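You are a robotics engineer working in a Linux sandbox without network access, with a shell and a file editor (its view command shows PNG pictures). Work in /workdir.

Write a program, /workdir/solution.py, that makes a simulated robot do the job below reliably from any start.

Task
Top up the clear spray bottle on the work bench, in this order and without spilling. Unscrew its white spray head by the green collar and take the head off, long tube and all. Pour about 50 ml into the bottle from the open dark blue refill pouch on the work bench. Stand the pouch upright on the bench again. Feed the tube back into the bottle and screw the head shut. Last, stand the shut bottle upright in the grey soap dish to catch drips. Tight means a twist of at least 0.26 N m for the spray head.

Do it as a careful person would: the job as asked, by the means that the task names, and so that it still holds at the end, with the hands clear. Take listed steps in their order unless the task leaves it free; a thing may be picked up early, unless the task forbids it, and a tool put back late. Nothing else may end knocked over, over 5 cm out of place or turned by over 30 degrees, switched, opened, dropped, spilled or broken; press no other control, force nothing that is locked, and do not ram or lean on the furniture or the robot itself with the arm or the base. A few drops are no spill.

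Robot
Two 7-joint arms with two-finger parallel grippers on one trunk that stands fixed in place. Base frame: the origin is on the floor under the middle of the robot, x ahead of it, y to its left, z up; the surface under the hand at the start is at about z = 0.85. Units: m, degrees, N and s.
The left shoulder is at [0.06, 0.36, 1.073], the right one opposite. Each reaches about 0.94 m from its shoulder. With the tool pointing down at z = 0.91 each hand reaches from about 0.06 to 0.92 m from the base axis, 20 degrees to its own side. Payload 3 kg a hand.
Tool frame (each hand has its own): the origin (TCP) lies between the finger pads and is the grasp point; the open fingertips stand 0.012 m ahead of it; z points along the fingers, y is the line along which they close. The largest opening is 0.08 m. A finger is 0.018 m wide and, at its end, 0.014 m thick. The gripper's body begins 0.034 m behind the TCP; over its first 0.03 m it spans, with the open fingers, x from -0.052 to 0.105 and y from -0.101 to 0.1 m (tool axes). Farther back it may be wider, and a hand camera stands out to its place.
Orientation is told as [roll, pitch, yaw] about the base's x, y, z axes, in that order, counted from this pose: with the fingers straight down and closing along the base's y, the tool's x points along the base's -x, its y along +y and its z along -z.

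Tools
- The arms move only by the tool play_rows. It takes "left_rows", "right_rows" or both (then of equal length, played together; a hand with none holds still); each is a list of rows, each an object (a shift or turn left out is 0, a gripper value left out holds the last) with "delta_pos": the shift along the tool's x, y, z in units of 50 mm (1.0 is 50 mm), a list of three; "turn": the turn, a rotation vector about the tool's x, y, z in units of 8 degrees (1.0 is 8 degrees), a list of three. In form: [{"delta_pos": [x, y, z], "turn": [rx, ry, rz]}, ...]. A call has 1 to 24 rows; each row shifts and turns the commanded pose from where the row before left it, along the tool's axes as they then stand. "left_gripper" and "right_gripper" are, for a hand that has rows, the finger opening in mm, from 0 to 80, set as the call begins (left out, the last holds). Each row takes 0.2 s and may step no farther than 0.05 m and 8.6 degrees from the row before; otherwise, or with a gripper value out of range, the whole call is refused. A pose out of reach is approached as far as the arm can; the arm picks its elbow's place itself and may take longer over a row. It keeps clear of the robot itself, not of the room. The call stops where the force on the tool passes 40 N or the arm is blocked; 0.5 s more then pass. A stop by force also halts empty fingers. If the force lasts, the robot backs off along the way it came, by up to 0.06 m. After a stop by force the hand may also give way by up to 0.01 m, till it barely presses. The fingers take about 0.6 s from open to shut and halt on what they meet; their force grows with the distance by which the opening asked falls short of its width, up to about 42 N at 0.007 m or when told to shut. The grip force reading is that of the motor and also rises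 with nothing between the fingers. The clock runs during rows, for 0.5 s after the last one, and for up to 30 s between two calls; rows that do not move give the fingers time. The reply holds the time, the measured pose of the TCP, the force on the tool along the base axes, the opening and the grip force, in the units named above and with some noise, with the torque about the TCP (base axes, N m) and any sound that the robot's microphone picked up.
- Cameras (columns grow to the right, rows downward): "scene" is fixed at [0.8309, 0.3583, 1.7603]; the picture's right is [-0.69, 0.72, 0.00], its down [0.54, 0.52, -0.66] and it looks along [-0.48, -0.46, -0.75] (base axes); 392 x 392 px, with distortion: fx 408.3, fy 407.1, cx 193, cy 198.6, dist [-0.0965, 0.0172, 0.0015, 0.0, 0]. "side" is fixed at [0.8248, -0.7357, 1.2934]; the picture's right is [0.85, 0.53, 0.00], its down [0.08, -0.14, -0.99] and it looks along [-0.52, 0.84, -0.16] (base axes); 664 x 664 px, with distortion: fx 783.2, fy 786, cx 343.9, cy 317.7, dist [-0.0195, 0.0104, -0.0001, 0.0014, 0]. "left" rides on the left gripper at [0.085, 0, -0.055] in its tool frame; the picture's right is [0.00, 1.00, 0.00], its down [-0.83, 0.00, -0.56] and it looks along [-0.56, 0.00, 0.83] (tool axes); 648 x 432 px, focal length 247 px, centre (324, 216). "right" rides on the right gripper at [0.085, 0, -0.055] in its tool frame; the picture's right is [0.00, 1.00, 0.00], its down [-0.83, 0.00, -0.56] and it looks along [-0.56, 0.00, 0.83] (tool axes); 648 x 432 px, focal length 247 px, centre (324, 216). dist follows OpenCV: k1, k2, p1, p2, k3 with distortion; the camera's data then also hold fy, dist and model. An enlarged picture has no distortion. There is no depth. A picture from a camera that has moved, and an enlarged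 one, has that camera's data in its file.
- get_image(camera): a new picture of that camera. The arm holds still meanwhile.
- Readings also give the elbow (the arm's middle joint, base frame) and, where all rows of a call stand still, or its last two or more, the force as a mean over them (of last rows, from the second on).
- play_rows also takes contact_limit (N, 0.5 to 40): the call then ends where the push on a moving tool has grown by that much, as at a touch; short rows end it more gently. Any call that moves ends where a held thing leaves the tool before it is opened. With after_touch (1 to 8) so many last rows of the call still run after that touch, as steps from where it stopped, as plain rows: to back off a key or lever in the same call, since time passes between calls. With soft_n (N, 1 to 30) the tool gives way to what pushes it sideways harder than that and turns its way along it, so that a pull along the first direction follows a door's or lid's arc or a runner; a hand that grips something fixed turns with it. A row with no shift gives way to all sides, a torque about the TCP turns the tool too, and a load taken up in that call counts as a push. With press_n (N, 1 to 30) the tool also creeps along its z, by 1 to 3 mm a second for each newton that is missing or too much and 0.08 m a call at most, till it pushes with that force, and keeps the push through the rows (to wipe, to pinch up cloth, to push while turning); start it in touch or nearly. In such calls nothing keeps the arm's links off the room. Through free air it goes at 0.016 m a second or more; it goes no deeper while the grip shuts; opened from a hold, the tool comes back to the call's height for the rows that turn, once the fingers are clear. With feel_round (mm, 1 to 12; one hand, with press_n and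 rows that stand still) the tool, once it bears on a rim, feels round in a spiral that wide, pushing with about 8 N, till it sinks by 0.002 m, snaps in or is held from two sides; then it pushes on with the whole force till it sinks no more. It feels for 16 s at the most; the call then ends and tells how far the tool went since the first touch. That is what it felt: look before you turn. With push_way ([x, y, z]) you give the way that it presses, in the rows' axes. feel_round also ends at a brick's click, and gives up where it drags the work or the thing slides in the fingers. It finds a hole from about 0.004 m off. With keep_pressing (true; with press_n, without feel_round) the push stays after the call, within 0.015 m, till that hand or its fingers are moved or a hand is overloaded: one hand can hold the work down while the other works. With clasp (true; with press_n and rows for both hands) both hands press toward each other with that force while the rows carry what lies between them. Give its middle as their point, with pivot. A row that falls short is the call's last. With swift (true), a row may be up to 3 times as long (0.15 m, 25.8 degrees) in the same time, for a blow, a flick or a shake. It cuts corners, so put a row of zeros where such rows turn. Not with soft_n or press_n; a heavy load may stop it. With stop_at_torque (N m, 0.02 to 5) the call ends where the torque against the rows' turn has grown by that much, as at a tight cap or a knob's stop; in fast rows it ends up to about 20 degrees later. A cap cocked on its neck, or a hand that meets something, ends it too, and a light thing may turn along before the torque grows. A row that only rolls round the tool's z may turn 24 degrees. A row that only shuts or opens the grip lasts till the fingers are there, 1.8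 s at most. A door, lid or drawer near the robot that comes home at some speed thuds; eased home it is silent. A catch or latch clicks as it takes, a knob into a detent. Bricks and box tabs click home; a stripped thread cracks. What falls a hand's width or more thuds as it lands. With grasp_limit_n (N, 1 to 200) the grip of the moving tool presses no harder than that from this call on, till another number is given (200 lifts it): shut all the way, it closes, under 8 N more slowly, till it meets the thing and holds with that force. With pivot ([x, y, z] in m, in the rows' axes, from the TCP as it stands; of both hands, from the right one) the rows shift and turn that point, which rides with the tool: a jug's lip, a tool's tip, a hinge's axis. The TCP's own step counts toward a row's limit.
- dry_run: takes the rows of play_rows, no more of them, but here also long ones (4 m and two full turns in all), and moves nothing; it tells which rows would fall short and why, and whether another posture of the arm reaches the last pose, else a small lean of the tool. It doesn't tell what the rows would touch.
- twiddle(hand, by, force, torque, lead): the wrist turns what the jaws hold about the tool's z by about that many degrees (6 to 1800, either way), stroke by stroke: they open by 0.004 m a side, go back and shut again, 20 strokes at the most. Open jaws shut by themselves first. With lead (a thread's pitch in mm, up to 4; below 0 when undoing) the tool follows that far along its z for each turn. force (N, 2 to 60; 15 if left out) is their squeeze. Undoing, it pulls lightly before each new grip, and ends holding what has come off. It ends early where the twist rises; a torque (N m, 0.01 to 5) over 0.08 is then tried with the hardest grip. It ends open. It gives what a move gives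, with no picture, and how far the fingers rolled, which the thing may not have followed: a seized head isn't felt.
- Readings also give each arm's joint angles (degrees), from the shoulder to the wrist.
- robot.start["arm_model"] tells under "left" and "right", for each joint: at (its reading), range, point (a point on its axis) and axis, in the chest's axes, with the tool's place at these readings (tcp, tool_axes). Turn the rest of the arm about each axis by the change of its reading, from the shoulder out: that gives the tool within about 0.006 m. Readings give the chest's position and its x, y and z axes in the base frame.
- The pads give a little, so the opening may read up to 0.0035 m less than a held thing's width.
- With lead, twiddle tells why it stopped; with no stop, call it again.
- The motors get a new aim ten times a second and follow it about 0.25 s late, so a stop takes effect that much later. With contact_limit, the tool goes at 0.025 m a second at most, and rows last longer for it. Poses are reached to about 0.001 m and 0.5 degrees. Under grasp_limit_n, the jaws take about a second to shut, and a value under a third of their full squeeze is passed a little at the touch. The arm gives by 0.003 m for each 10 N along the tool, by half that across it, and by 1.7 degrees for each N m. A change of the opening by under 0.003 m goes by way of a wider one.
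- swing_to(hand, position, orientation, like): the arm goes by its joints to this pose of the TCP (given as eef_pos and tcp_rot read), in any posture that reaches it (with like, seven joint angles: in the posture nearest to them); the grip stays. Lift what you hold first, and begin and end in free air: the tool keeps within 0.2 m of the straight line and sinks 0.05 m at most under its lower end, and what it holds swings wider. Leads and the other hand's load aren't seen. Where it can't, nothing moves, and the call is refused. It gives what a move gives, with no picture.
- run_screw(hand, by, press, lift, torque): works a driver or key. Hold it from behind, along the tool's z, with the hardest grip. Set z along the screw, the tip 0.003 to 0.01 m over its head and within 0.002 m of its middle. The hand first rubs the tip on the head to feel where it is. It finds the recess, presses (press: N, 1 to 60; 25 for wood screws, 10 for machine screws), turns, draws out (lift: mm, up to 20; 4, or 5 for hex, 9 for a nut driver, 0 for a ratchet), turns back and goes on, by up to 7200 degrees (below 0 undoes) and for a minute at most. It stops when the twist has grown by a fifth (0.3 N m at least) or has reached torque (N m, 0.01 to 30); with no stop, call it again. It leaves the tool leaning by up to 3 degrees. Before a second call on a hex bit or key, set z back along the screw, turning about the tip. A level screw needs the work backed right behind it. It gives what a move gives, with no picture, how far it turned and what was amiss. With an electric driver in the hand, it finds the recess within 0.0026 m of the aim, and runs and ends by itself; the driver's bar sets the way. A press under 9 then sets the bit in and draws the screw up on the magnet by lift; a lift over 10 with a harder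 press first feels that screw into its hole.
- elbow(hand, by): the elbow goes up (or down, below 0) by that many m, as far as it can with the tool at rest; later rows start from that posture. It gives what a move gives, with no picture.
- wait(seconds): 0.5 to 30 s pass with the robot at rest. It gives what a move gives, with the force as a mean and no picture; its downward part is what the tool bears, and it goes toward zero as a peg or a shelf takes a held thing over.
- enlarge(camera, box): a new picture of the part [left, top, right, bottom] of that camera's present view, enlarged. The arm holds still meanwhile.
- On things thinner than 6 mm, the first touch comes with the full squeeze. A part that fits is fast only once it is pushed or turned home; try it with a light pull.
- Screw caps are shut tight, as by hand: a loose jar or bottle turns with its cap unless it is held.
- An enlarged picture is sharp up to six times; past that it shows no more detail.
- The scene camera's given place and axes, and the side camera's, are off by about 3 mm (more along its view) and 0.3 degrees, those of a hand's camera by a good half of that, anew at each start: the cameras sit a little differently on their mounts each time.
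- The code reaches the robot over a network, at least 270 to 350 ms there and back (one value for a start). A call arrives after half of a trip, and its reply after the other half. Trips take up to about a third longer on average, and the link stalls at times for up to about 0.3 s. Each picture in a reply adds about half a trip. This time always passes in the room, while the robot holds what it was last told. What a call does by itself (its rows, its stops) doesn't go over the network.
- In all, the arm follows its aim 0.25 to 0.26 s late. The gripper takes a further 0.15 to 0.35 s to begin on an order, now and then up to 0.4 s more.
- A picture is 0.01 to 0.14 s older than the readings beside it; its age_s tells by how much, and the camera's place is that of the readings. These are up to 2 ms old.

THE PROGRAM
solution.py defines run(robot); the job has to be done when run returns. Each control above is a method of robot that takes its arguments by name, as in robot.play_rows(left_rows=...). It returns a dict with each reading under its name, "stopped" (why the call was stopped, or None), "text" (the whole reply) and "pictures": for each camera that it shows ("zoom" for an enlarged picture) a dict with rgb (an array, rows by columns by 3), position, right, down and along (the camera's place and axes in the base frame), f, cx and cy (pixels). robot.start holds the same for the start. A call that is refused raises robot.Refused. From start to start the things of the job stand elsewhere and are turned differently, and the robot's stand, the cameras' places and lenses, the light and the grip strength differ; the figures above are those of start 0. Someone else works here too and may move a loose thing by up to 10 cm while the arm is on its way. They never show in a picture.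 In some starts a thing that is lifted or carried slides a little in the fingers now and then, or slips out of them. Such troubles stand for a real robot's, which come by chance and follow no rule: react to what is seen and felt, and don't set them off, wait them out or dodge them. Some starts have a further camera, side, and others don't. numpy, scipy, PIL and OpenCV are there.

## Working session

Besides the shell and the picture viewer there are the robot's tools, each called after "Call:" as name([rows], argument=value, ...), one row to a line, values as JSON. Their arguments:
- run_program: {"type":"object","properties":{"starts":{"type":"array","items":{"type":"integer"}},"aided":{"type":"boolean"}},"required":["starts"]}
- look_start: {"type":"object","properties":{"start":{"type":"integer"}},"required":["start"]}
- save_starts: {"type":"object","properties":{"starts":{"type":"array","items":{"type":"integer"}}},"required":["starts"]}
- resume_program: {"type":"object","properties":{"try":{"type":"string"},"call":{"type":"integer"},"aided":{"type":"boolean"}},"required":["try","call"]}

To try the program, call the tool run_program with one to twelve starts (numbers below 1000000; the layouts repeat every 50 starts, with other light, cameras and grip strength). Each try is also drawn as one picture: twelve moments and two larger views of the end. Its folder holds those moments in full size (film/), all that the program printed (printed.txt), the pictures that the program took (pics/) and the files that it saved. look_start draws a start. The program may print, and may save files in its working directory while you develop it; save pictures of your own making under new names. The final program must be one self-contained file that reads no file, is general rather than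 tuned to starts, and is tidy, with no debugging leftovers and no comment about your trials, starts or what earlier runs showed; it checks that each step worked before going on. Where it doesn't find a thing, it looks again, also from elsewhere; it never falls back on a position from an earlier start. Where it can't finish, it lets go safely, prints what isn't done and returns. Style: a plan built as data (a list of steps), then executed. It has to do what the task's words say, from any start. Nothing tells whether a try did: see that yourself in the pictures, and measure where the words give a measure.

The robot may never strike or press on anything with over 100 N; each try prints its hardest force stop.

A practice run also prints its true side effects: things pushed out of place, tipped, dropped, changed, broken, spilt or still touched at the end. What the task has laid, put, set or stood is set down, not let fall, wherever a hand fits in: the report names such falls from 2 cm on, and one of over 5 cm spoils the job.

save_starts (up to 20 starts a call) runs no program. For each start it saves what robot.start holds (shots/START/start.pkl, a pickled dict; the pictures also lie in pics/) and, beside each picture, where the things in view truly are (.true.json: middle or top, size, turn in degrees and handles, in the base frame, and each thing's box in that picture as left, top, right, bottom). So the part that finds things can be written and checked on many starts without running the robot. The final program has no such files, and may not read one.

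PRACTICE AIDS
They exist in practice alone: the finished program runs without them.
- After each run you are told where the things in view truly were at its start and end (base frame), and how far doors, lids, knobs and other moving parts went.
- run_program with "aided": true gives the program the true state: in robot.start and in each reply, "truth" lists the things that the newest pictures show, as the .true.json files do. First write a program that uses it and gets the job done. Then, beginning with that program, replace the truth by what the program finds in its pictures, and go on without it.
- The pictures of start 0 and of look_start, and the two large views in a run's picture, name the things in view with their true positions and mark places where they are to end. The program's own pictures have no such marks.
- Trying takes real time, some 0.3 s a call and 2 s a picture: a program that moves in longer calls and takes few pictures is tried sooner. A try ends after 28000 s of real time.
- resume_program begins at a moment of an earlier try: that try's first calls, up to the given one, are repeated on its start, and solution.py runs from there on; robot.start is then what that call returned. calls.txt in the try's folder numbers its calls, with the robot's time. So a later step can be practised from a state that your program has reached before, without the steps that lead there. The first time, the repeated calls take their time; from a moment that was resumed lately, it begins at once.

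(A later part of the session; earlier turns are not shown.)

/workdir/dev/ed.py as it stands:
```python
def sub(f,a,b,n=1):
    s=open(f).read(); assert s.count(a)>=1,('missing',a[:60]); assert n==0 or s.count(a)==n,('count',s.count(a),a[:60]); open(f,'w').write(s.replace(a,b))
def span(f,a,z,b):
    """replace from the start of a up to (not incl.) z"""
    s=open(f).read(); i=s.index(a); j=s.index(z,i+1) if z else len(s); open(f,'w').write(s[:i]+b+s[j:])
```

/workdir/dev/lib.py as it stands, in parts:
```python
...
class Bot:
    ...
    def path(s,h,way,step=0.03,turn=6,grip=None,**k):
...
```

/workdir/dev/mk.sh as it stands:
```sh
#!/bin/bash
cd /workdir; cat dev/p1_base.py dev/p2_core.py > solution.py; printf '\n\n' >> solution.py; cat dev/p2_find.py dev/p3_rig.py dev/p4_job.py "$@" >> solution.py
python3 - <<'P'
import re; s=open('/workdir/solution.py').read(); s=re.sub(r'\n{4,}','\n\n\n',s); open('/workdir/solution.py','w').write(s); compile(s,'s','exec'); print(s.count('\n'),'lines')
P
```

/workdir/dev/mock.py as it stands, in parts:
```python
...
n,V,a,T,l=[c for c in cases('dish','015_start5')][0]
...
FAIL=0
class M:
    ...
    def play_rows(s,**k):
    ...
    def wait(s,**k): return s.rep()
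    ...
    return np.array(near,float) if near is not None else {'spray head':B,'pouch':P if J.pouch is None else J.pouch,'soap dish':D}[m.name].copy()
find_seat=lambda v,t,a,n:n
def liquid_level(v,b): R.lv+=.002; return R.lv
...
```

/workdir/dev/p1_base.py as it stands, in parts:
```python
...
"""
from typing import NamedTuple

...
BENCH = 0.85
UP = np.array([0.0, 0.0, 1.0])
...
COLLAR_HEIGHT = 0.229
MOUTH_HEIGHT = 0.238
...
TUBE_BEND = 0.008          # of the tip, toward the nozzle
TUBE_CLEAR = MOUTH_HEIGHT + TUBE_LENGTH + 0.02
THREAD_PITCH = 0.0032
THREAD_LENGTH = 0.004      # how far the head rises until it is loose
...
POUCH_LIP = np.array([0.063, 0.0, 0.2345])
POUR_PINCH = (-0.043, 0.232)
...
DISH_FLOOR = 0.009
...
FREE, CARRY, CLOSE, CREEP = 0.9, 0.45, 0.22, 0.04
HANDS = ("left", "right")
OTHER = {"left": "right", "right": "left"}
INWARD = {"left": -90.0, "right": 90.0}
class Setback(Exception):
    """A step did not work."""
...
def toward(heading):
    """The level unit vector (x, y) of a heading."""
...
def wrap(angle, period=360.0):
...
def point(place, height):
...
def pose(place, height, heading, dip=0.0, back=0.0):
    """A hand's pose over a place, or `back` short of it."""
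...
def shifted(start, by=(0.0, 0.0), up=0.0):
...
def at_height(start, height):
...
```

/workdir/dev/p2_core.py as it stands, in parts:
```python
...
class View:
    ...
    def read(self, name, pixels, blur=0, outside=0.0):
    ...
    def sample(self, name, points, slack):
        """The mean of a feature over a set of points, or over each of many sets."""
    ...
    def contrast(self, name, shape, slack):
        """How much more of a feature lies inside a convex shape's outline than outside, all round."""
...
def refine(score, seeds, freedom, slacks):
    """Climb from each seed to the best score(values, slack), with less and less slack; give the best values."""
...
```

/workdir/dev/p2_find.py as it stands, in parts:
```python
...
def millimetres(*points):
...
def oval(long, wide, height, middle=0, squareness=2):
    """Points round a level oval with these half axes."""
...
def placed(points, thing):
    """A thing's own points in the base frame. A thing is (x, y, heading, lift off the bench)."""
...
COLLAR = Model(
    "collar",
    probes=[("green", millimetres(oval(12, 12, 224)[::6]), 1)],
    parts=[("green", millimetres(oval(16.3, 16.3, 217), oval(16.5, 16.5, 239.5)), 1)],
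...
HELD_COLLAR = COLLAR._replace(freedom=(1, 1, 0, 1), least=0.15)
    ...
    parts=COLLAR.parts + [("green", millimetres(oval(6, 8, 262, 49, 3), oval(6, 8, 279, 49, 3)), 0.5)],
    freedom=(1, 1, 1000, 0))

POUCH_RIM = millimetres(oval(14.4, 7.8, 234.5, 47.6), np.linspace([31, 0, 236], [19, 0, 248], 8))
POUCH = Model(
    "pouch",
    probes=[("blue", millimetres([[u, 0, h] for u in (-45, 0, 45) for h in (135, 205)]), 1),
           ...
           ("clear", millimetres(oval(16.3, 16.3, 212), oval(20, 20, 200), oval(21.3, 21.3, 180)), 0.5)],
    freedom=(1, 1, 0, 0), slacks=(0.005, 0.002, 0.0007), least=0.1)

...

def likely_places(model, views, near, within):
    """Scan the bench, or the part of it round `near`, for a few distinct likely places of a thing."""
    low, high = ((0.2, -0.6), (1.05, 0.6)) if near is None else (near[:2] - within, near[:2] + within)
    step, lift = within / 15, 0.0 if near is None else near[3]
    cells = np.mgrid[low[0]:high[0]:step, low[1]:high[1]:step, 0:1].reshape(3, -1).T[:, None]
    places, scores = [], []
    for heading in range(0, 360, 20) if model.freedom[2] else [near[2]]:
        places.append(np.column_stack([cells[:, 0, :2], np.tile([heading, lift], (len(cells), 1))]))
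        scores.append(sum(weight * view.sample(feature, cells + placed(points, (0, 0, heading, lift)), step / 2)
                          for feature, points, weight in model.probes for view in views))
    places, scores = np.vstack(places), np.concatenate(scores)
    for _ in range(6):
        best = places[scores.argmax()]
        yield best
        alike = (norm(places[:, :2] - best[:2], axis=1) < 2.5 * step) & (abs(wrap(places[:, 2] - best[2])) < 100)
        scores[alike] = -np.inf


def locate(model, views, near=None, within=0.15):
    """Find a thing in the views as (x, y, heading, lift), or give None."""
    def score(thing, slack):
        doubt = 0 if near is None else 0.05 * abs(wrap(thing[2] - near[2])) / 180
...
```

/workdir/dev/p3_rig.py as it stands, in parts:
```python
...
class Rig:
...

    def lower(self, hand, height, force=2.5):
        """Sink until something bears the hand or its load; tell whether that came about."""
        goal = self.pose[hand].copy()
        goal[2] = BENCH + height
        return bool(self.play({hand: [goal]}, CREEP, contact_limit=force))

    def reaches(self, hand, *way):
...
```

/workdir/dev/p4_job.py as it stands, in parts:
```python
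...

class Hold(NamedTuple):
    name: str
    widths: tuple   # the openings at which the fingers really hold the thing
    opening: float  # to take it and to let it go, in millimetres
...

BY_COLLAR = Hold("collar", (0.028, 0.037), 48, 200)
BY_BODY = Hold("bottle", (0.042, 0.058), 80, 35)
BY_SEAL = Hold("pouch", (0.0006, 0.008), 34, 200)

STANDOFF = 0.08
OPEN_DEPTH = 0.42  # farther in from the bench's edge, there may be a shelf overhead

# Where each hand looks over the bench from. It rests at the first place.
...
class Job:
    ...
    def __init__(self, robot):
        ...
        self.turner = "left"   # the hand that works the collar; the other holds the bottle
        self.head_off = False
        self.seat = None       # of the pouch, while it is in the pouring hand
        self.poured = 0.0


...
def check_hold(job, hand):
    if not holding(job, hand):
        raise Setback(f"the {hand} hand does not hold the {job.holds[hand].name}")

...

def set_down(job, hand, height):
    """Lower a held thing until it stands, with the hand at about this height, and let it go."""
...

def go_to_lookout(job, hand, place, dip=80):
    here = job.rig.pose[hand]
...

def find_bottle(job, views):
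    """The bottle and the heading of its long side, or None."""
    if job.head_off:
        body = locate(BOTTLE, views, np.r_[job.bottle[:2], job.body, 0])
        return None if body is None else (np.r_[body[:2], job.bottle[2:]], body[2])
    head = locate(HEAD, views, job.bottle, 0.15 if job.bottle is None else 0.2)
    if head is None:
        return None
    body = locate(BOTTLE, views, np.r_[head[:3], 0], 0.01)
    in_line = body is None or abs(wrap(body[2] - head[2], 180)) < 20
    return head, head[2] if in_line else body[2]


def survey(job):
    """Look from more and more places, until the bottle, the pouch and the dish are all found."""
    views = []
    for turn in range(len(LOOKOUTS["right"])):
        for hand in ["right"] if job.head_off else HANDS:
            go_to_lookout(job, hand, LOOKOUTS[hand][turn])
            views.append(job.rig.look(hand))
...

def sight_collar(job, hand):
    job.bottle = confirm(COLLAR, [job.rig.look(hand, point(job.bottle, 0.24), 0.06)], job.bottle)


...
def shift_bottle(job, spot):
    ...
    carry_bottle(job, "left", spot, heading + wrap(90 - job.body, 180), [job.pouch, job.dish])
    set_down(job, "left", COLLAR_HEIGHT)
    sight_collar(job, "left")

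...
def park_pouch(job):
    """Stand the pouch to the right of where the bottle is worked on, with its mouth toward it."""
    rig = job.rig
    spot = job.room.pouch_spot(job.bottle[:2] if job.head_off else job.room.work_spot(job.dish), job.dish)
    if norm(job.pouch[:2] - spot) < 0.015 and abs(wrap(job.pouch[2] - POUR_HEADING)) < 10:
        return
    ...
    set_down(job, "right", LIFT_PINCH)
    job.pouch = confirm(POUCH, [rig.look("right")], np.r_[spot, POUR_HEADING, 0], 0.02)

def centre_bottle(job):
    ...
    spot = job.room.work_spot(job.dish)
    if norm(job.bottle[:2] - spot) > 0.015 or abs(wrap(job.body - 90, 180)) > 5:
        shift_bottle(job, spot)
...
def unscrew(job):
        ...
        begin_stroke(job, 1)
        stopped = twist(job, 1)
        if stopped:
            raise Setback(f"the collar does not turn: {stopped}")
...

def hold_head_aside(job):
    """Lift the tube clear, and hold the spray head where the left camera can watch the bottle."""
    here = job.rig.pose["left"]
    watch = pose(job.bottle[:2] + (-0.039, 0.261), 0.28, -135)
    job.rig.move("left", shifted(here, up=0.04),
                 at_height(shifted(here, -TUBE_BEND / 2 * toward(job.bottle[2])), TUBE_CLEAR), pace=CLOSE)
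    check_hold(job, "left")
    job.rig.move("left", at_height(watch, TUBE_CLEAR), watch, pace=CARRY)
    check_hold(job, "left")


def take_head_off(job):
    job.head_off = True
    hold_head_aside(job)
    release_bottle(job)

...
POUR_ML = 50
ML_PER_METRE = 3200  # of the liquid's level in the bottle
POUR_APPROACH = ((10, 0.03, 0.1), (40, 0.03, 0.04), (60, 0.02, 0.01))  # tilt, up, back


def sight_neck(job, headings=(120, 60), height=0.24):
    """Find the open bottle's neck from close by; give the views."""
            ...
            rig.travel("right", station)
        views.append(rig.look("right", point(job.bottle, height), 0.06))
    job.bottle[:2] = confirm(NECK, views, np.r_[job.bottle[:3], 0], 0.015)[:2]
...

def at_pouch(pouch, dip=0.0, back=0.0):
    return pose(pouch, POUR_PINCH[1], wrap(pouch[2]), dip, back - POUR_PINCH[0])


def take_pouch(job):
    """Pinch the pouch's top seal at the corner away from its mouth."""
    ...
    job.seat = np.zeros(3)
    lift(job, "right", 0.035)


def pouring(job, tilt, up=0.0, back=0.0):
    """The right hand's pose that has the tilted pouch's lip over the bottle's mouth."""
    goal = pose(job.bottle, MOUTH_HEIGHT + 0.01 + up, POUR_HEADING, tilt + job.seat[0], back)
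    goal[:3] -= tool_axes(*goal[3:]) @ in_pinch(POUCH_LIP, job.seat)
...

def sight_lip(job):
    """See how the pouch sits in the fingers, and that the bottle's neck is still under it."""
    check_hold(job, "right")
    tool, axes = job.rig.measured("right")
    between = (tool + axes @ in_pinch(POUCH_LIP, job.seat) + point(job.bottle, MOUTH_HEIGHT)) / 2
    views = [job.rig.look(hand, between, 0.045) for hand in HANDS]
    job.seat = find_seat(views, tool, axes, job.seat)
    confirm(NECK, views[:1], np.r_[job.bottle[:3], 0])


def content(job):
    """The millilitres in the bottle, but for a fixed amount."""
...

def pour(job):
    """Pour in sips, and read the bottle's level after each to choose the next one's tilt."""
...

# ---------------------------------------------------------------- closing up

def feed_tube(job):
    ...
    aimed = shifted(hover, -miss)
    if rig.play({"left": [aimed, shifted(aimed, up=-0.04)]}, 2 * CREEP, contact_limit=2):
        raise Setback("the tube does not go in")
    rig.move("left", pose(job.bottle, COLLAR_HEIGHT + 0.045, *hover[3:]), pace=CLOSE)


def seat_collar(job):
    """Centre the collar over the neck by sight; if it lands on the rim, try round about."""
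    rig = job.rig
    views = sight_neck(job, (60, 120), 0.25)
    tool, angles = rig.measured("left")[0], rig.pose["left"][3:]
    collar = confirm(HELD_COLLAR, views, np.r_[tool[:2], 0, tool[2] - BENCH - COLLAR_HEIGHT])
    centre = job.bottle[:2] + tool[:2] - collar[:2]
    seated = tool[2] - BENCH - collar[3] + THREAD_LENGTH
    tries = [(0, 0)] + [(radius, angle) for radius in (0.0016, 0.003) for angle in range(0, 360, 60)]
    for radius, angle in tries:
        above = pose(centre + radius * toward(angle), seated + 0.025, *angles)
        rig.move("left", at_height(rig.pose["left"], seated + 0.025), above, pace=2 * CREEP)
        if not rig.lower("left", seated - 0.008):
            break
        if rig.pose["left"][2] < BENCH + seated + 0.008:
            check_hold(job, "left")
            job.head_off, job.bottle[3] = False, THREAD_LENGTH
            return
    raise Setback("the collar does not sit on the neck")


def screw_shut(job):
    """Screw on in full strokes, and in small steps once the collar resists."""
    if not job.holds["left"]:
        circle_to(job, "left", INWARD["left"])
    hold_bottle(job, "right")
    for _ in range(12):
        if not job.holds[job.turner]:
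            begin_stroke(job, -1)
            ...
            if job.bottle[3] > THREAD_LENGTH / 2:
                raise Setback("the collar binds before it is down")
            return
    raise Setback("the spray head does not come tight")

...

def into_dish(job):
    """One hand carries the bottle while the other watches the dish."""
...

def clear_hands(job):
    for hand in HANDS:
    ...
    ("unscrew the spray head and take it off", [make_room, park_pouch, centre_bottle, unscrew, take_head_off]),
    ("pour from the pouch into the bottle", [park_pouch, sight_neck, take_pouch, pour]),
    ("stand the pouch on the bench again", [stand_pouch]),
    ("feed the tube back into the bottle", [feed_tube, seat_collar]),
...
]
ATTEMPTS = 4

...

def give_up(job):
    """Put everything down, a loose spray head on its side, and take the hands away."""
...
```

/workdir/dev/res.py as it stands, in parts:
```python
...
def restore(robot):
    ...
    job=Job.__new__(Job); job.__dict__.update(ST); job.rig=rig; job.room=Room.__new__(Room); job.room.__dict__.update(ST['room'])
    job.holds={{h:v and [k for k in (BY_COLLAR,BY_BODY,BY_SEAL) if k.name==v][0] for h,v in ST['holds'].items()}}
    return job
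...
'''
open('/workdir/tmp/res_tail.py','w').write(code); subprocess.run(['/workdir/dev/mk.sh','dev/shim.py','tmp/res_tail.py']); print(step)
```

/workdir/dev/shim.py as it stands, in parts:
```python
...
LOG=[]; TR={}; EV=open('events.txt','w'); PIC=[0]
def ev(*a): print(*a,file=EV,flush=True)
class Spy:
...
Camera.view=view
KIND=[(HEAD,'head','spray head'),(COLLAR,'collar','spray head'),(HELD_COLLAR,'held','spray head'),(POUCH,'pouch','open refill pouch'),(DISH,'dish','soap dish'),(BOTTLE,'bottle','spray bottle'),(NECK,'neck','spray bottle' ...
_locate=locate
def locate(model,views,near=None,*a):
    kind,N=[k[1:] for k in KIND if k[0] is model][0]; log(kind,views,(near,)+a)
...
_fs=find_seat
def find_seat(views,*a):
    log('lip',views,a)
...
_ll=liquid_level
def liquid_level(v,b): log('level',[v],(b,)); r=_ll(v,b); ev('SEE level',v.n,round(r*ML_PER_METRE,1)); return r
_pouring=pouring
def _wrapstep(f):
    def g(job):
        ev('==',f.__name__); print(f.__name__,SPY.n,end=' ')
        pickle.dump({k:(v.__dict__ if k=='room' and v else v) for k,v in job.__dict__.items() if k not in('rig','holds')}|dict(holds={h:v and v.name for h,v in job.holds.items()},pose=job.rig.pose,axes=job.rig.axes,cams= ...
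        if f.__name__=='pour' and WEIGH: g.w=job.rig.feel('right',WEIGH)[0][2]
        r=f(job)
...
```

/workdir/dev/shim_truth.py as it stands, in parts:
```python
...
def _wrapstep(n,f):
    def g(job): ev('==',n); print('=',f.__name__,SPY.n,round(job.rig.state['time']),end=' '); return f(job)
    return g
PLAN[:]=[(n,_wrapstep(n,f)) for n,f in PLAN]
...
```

```bash
cd /workdir; cat > tmp/edit.py <<'E'
import sys; sys.path.insert(0,'/workdir/dev')
from ed import *
B,F,R,J=[f'/workdir/dev/{n}.py' for n in('p1_base','p2_find','p3_rig','p4_job')]
sub(B,'TUBE_LENGTH + 0.02','TUBE_LENGTH + 0.04')
sub(F,'freedom=(1, 1, 0, 0), slacks=(0.005, 0.002, 0.0007), least=0.1)','freedom=(1, 1, 0, 0), slacks=(0.002, 0.0007), least=0.1)')
span(F,'def likely_places','def locate','''def likely_places(model, views, near, within):
    """Scan the bench, or the part of it round `near`, for a few distinct likely places of a thing."""
    low, high = ((0.2, -0.6), (1.05, 0.6)) if near is None else (near[:2] - within, near[:2] + within)
    step, lift = within / 15, 0.0 if near is None else near[3]
    cells = np.mgrid[low[0]:high[0]:step, low[1]:high[1]:step, 0:1].reshape(3, -1).T[:, None]
    headings = range(0, 360, 20) if model.freedom[2] else [near[2]]
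    lifts = lift + np.linspace(-0.024, 0.024, 7) if model.freedom[3] else [lift]
    places, scores = [], []
    for stance in product(headings, lifts):
        places.append(np.column_stack([cells[:, 0, :2], np.tile(stance, (len(cells), 1))]))
        scores.append(sum(weight * view.sample(feature, cells + placed(points, (0, 0, *stance)), step / 2)
                          for feature, points, weight in model.probes for view in views))
    places, scores = np.vstack(places), np.concatenate(scores)
    for _ in range(6):
        best = places[scores.argmax()]
        yield best
        alike = (norm(places[:, :2] - best[:2], axis=1) < 2.5 * step) & (abs(wrap(places[:, 2] - best[2])) < 100)
        scores[alike] = -np.inf


''')
sub(B,'from typing import','from itertools import product\nfrom typing import')
sub(F,'''    freedom=(1, 1, 1000, 0))

POUCH_RIM''','''    freedom=(1, 1, 1000, 0))

LOOSE_HEAD = HEAD._replace(freedom=(1, 1, 1000, 1))

POUCH_RIM''')
span(F,'def find_seat','def liquid_level','''def find_seat(view, tool, axes, near):
    """How the pouch sits in the pouring hand, by the pale rim and dark inside of its mouth."""
    inside = millimetres(oval(13.8, 7, 234.5, 47.6, 1.7))
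    rim = millimetres(oval(14.7, 7.9, 234.5, 47.6, 1.7))

    def score(seat, slack):
        return (view.sample("line", tool + in_pinch(rim, seat) @ axes.T, 0.6 * slack)
                - view.contrast("light", tool + in_pinch(inside, seat) @ axes.T, slack) - 15 * abs(seat[2]))

    seat = refine(score, [near + (sag, 0, 0) for sag in (-10, -5, -2, 0, 2, 5)], (600, 1, 1), (0.002, 0.0006))
    find_seat.last = seat, score(seat, 0.0006)
    if score(seat, 0.0006) < 0.35 or any(abs(seat) > (5, 0.006, 0.009)):
        raise Setback("the pouch has slid in the fingers")
    return seat


def shows_nozzle(view, hand):
    """Whether the nozzle shows beyond the spray head as high as it does in a grip by the collar."""
    lift = hand[2] - BENCH - COLLAR_HEIGHT
    edge = millimetres([[55, across, 280] for across in (-4, 0, 4)])
    stances = product(hand[3] + np.arange(-60, 61, 3), lift + np.linspace(-0.005, 0.005, 11))
    shows_nozzle.last = view.sample("green", np.array([placed(edge, (*hand[:2], *stance)) for stance in stances]), 0)
    return shows_nozzle.last.max() > 0.25


''')
sub(R,'''        goal = self.pose[hand].copy()
        goal[2] = BENCH + height
        return bool(self.play({hand: [goal]}, CREEP, contact_limit=force))
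''','''        return bool(self.play({hand: [at_height(self.pose[hand], height)]}, CREEP, contact_limit=2.5))

    def feel_home(self, hand):
        """Press a held thing lightly down on a rim, and feel round for where it sinks."""
        self.state = self.robot.play_rows(
            **{hand + "_rows": [{}] * 3}, press_n=4, feel_round=4, push_way=(-UP @ self.axes[hand]).tolist())
        self.sync(hand)

    def height(self, hand):
        return self.pose[hand][2] - BENCH
''')
sub(R,'def lower(self, hand, height, force=2.5)','def lower(self, hand, height)')

sub(J,'Hold("collar", (0.028, 0.037), 48, 200)','Hold("spray head", (0.015, 0.04), 48, 200)')
sub(J,'''        self.poured = 0.0
''','''        self.tilt = 80.0       # of the pouch, for the next sip
        self.poured = 0.0
''')
sub(J,'raise Setback(f"the {hand} hand does not hold the {job.holds[hand].name}")','raise Setback(f"the {hand} hand has lost its hold")')
sub(J,'''class Hold(NamedTuple):
    name: str
''','''class Hold(NamedTuple):
''')
sub(J,'Hold("spray head", ','Hold('); sub(J,'Hold("bottle", ','Hold('); sub(J,'Hold("pouch", ','Hold(')
span(J,'def find_bottle','def survey','''def find_bottle(job, views):
    """The bottle and the heading of its long side, or None."""
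    if job.head_off:
        body = locate(BOTTLE, views, np.r_[job.bottle[:2], job.body, 0])
        bottle = None if body is None else np.r_[body[:2], job.bottle[2:]]
    elif job.bottle is None:
        bottle = locate(HEAD, views)
    else:
        bottle = locate(LOOSE_HEAD if job.undone else HEAD, views, job.bottle, 0.2)
    if bottle is None:
        return None
    if job.undone and norm(bottle[:2] - job.bottle[:2]) < 0.015:
        return bottle, job.body
    body = locate(BOTTLE, views, np.r_[bottle[:3], 0], 0.01)
    in_line = body is None or (not job.undone and abs(wrap(body[2] - bottle[2], 180)) < 20)
    return bottle, bottle[2] if in_line else body[2]


''')
sub(J,'''        self.head_off = False
''','''        self.undone = False    # the collar is not tight
        self.head_off = False
''')
sub(J,'''def sight_collar(job, hand):
    job.bottle = confirm(COLLAR, [job.rig.look(hand, point(job.bottle, 0.24), 0.06)], job.bottle)
''','''def sight_collar(job, hand, tolerance=0.012):
    view = job.rig.look(hand, point(job.bottle, 0.24), 0.05 + tolerance)
    job.bottle = confirm(COLLAR, [view], job.bottle, tolerance)
''')
sub(J,'''    set_down(job, "left", COLLAR_HEIGHT)
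    sight_collar(job, "left")''','''    set_down(job, "left", COLLAR_HEIGHT)
    sight_collar(job, "left", SETTLING)''')
sub(J,'''STANDOFF = 0.08
''','''STANDOFF = 0.08
SETTLING = 0.04    # how far a thing that was held askew may rock when it is let go
''')
sub(J,'if norm(job.pouch[:2] - spot) < 0.015 and','if norm(job.pouch[:2] - spot + (0, 0.015)) < 0.03 and')
sub(J,'np.r_[spot, POUR_HEADING, 0], 0.02)','np.r_[spot, POUR_HEADING, 0], SETTLING)')
sub(J,'job.bottle[:2] if job.head_off else job.room.work_spot','job.bottle[:2] if job.undone else job.room.work_spot')
sub(J,'if norm(job.bottle[:2] - spot) > 0.015 or abs(wrap(job.body - 90, 180)) > 5:','if not job.undone and (norm(job.bottle[:2] - spot) > 0.015 or abs(wrap(job.body - 90, 180)) > 5):')
sub(J,'''        stopped = twist(job, 1)
''','''        job.undone = True
        stopped = twist(job, 1)
''')
sub(J,'''                raise Setback("the collar binds before it is down")
''','''                raise Setback("the collar binds before it is down")
            job.undone, job.bottle[3] = False, 0.0
''')
sub(J,'def sight_neck(job, headings=(120, 60), height=0.24):','def sight_neck(job, headings=(120, 60)):')
sub(J,'point(job.bottle, height), 0.06))','point(job.bottle, 0.255), 0.06))')
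sub(J,'''    lift(job, "right", 0.035)
''','''    lift(job, "right", 0.04)
    sight_lip(job)
''')
sub(J,'POUR_HEADING, tilt + job.seat[0], back)','POUR_HEADING, tilt + job.seat[0], back - 0.002)')
span(J,'def sight_lip','def content','')
sub(J,'def take_pouch(job):','''def sight_lip(job):
    """See how the pouch sits in the fingers."""
    check_hold(job, "right")
    tool, axes = job.rig.measured("right")
    view = job.rig.look("right", tool + axes @ in_pinch(POUCH_LIP, job.seat), 0.045)
    job.seat = find_seat(view, tool, axes, job.seat)


def take_pouch(job):''')
span(J,'def pour(job)','# ---------------------------------------------------------------- closing','''def check_aim(job):
    """See that the pouch's lip and the bottle's neck are both still where they are thought to be."""
    sight_lip(job)
    confirm(NECK, [job.rig.look("left", point(job.bottle, MOUTH_HEIGHT), 0.045)], np.r_[job.bottle[:3], 0], 0.009)


def pour(job):
    """Pour in sips, and read the bottle's level after each to choose the next one's tilt and length."""
    rig = job.rig
    before = content(job) - job.poured
    rig.move("right", *[pouring(job, *stage) for stage in POUR_APPROACH], pace=CLOSE)
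    check_aim(job)
    rig.move("right", pouring(job, 72), pace=CLOSE)
    while job.poured < POUR_ML - 2:
        if job.tilt > 110:
            raise Setback("no more comes out of the pouch")
        check_aim(job)
        share = np.clip((POUR_ML - job.poured) / SIP_ML, 0.45, 1)
        rig.move("right", *[pouring(job, job.tilt - less) for less in (6, 0, 0.5, 0, 0.5, 0, 6)], pace=0.1 / share)
        rig.feel("right", 2)
        sip = content(job) - before - job.poured
        job.poured += sip
        job.tilt += np.clip((sip + 2.5 * (SIP_ML - sip / share)) / ML_PER_DEGREE, -1, 2 * share)
    rig.move("right", pouring(job, 70), pace=CLOSE)
    rig.feel("right", 4)


def stand_pouch(job):
    """Right the pouch and stand it where it was, unless that is done already."""
    if job.seat is None:
        return
    rig = job.rig
    stages = [pouring(job, *stage) for stage in POUR_APPROACH[::-1] if stage[0] < rig.pose["right"][4] - 3]
    rig.move("right", *stages, shifted(at_pouch(job.pouch), up=0.04), pace=CLOSE)
    check_hold(job, "right")
    set_down(job, "right", POUR_PINCH[1])
    job.seat = None
    job.pouch = confirm(POUCH, [rig.look("right")], job.pouch, SETTLING)


''')
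sub(J,'''ML_PER_METRE = 3200  # of the liquid's level in the bottle
''','''SIP_ML = 10
ML_PER_METRE = 3200  # of the liquid's level in the bottle
ML_PER_DEGREE = 11   # of the pouch's tilt
''')
sub(J,'''def at_pouch(pouch, dip=0.0, back=0.0):
    return pose(pouch, POUR_PINCH[1], wrap(pouch[2]), dip, back - POUR_PINCH[0])''','''def at_pouch(pouch, back=0.0):
    return pose(pouch, POUR_PINCH[1], wrap(pouch[2]), back=back - POUR_PINCH[0])''')
sub(J,'''    rig = job.rig
    hover = pose''','''    rig = job.rig
    check_hold(job, "left")
    hover = pose''')
sub(J,'shifted(aimed, up=-0.04)]}','shifted(aimed, up=-0.06)]}')
sub(J,'COLLAR_HEIGHT + 0.045, *hover[3:])','COLLAR_HEIGHT + 0.06, *hover[3:])')
span(J,'def seat_collar','    for _ in range(12):','''def seat_collar(job):
    """Centre the collar over the neck by sight, steady the bottle, and feel the collar home."""
    rig = job.rig
    views = sight_neck(job, (60, 120))
    tool = rig.measured("left")[0] - BENCH * UP
    collar = confirm(HELD_COLLAR, views, np.r_[tool[:2], 0, tool[2] - COLLAR_HEIGHT], 0.015)
    seated = tool[2] - collar[3] + THREAD_LENGTH
    above = pose(job.bottle[:2] + tool[:2] - collar[:2], seated + 0.024, *rig.pose["left"][3:])
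    hold_bottle(job, "right")
    for _ in range(5):
        rig.move("left", above, pace=2 * CREEP)
        if not rig.lower("left", seated - 0.008):
            break
        if rig.height("left") > seated + 0.008:
            rig.feel_home("left")
        check_hold(job, "left")
        if rig.height("left") < seated + 0.008:
            job.head_off, job.bottle[3] = False, THREAD_LENGTH
            return
    raise Setback("the collar does not sit on the neck")


def screw_shut(job):
    """Screw on in full strokes, and in small steps once the collar resists."""
    if not job.holds["left"]:
        circle_to(job, "left", INWARD["left"])
        hold_bottle(job, "right")
''')
span(J,'def into_dish','def clear_hands','''def check_collar_grip(job, hand):
    if not shows_nozzle(job.rig.look(hand), job.rig.pose[hand]):
        raise Setback("the bottle has slid in the fingers")


def into_dish(job):
    """One hand carries the bottle while the other watches the dish."""
    hand = min(HANDS, key=lambda hand: abs(wrap(job.bottle[2] - INWARD[hand])))
    sight_dish(job, OTHER[hand])
    nozzle = INWARD[hand] + wrap(job.bottle[2] - INWARD[hand])
    takes = [heading for heading in nozzle + np.arange(-45, 46, 7.5) if 20 <= abs(heading) <= 140]
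    first, last = headings_for_dish(job, hand, [heading for heading in takes
                                                if fits_collar(job, hand, job.bottle, heading)])
    grip_collar(job, hand, first)
    lift(job, hand, 0.04)
    check_collar_grip(job, hand)
    for _ in range(4):
        carry_bottle(job, hand, job.dish, last, [job.pouch])
        check_collar_grip(job, hand)
        if not sight_dish(job, OTHER[hand]):
            set_down(job, hand, COLLAR_HEIGHT + DISH_FLOOR, early=0.007)
            job.bottle[3] = DISH_FLOOR
            sight_collar(job, hand)
            return
        last = headings_for_dish(job, hand, [last])[1]
    raise Setback("the soap dish does not stay in one place")


''')
span(J,'def set_down','def go_to_lookout','''def set_down(job, hand, height, early=np.inf):
    """Lower a held thing until it stands, with the hand at this height or up to `early` above, and let it go."""
    if not job.rig.lower(hand, height - 0.015) or job.rig.height(hand) > height + early:
        raise Setback(f"the {hand} hand's load does not meet its support")
    release(job, hand)


''')
span(J,'ATTEMPTS = 4','def give_up','''ATTEMPTS = 6


def clear_of_dish(job, hand):
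    """Take a bottle that hangs over the dish back to the open bench."""
    here = job.rig.pose[hand]
    if job.holds[hand] is BY_COLLAR and not job.undone and gap(here[:2], job.dish) < 0.03:
        job.bottle = np.r_[here[:2], job.bottle[2], 0]
        job.rig.move(hand, at_height(here, COLLAR_HEIGHT + 0.06), pace=CLOSE)
        carry_bottle(job, hand, job.room.work_spot(job.dish), here[3], [job.pouch])


def put_down(job):
    """Stand what the hands carry and let it go. A spray head that is off the bottle stays in hand."""
    job.head_off = job.head_off and holding(job, "left")
    if job.seat is not None and holding(job, "right"):
        stand_pouch(job)
    job.seat = None
    for hand in (job.turner, OTHER[job.turner]):
        if hand == "left" and job.head_off:
            hold_head_aside(job)
        elif job.holds[hand] is BY_BODY:
            release_bottle(job)
        elif holding(job, hand):
            clear_of_dish(job, hand)
            set_down(job, hand, COLLAR_HEIGHT)
        elif job.holds[hand]:
            release(job, hand)


''')
sub(J,'[stand_pouch]),','[stand_pouch, park_pouch]),')
span(J,'def hold_head_aside','def take_head_off','''def hold_head_aside(job):
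    """Lift the tube clear, and hold the spray head where the left camera can watch the bottle."""
    here = job.rig.pose["left"]
    watch = pose(job.bottle[:2] + (-0.039, 0.261), 0.28, -135)
    check_hold(job, "left")
    if norm(here[:3] - watch[:3]) < 0.015:
        return
    job.rig.move("left", shifted(here, up=0.04),
                 at_height(shifted(here, -TUBE_BEND / 2 * toward(job.bottle[2])), TUBE_CLEAR), pace=CLOSE)
    check_hold(job, "left")
    job.rig.move("left", at_height(watch, TUBE_CLEAR), watch, pace=CARRY)
    check_hold(job, "left")


''')
sub(J,'[park_pouch, sight_neck, take_pouch, pour]','[hold_head_aside, park_pouch, sight_neck, take_pouch, pour]')

S='/workdir/dev/shim.py'
sub(S,"KIND=[(HEAD,'head','spray head'),","KIND=[(HEAD,'head','spray head'),(LOOSE_HEAD,'loose','spray head'),")
span(S,'def find_seat(views','_ll=','''def find_seat(v,*a):
    log('lip',[v],a)
    try: return _fs(v,*a)
    finally: ev('SEE seat',v.n,np.round(find_seat.last[0]*[1,1000,1000],1).tolist(),round(float(find_seat.last[1]),2))
_sn=shows_nozzle
def shows_nozzle(v,h):
    log('nozzle',[v],(h,)); r=_sn(v,h); k=shows_nozzle.last.argmax(); ev('SEE nozzle',v.n,round(float(shows_nozzle.last.max()),2),k//11*3-60,k%11-5); return r
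''')
sub(S,"holds={h:v and v.name for h,v in job.holds.items()}","holds={h:v and v.opening for h,v in job.holds.items()}")
span(S,"        if f.__name__=='pour' and WEIGH: g.w","    g.name","        return f(job)\n")
sub('/workdir/dev/res.py','if k.name==v','if k.opening==v')
sub('/workdir/dev/mock.py','find_seat=lambda v,t,a,n:n','find_seat=lambda v,t,a,n:n; shows_nozzle=lambda *a:random.random()>5*FAIL')
E
python3 tmp/edit.py && dev/mk.sh && python3 dev/mock.py 12 2>&1 | cut -c1-110 | tail -70
```

```text
1303 lines
Setback: the left hand has lost its hold.
Not done: feed the tube back into the bottle; screw the spray head shut; stand the bottle in the soap dish; ta
-- 5 271 447
Setback: the collar is not seen where it was expected.
Setback: the collar is not seen where it was expected.
Setback: the left hand has lost its hold.
Setback: the left hand's load does not meet its support.
Setback: the left hand's load does not meet its support.
Setback: the left hand's load does not meet its support.
Setback: the soap dish is not seen near where it was.
Setback: the bottle has slid in the fingers.
Not done: stand the bottle in the soap dish; take the hands away
-- 6 514 830
Setback: the left hand has lost its hold.
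Setback: the collar is not seen where it was expected.
Setback: the collar is not seen where it was expected.
Setback: the left hand's load does not meet its support.
Setback: a move of the left hand was stopped: touch.
Setback: the bottle has slid in the fingers.
Setback: the left hand's load does not meet its support.
Setback: the soap dish is not seen near where it was.
Not done: stand the bottle in the soap dish; take the hands away
-- 7 522 819
Setback: the tube's tip is not seen over the bottle.
Setback: a move of the right hand was stopped: touch.
Setback: the collar is not seen where it was expected.
Setback: the left hand's load does not meet its support.
Setback: the bottle has slid in the fingers.
Setback: the bottle has slid in the fingers.
Setback: a move of the right hand was stopped: touch.
Setback: the bottle has slid in the fingers.
Setback: the left hand's load does not meet its support.
Not done: stand the bottle in the soap dish; take the hands away
-- 8 517 855
Setback: the collar is not seen where it was expected.
Setback: the collar is not seen where it was expected.
Setback: the bottle's neck is not seen where it was expected.
Setback: the pouch is not seen where it was expected.
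Setback: the tube's tip is not seen over the bottle.
Setback: the left hand's load does not meet its support.
Setback: the bottle has slid in the fingers.
Setback: the soap dish is not seen near where it was.
Setback: the soap dish is not seen near where it was.
Setback: the left hand's load does not meet its support.
Setback: the left hand's load does not meet its support.
Not done: stand the bottle in the soap dish; take the hands away
-- 9 557 943
Setback: the pouch is not seen where it was expected.
Setback: the collar is not seen where it was expected.
Setback: the bottle's neck is not seen where it was expected.
Setback: the left hand's load does not meet its support.
Setback: the left hand's load does not meet its support.
Setback: the left hand's load does not meet its support.
Setback: the left hand's load does not meet its support.
Setback: the bottle has slid in the fingers.
Setback: the left hand's load does not meet its support.
Not done: stand the bottle in the soap dish; take the hands away
-- 10 562 896
Setback: the collar is not seen where it was expected.
Setback: the pouch is not seen where it was expected.
Setback: the pouch is not seen where it was expected.
Setback: the collar is not seen where it was expected.
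Setback: the left hand's load does not meet its support.
Setback: the bottle has slid in the fingers.
Setback: the bottle has slid in the fingers.
Setback: the left hand's load does not meet its support.
Setback: the left hand's load does not meet its support.
Setback: the left hand's load does not meet its support.
Not done: stand the bottle in the soap dish; take the hands away
-- 11 582 921
```

```bash
cd /workdir; cat > dev/weigh.py <<'E'
def weigh(job):
    w=[]
    for _ in range(6):
        job.rig.state=SPY.wait(seconds=2); w.append(job.rig.state['right_mean force'][2])
    return np.mean(w)
_lift,_sd=lift,set_down; W=[0]
def lift(job,*a):
    _lift(job,*a)
    if job.seat is not None: W[0]=weigh(job)
def set_down(job,*a,**k):
    if job.seat is not None: print('[by weight %.1f]'%((weigh(job)-W[0])/0.00981),end=' ')
    _sd(job,*a,**k)
E
sed -i "s/ev('==',f.__name__); print(f.__name__,SPY.n,end=' ')/ev('==',f.__name__,SPY.n)/" dev/shim.py
python3 - <<'E'
import sys; sys.path.insert(0,'/workdir/dev')
from ed import *
sub('/workdir/dev/res.py',"re.findall(r'(\\w+) (\\d+) ',open(run+'/printed.txt').read())","re.findall(r'== (\\w+) (\\d+)',open(run+'/events.txt').read())")
sub('/workdir/dev/shim.py',"def ev(*a): print(*a,file=EV,flush=True)","import builtins\ndef ev(*a): builtins.print(*a,file=EV,flush=True)\ndef print(*a,**k): builtins.print(SPY.n,*a,**k); ev('>>',*a)")
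E
dev/mk.sh dev/shim.py dev/weigh.py
```

```text
1377 lines
```

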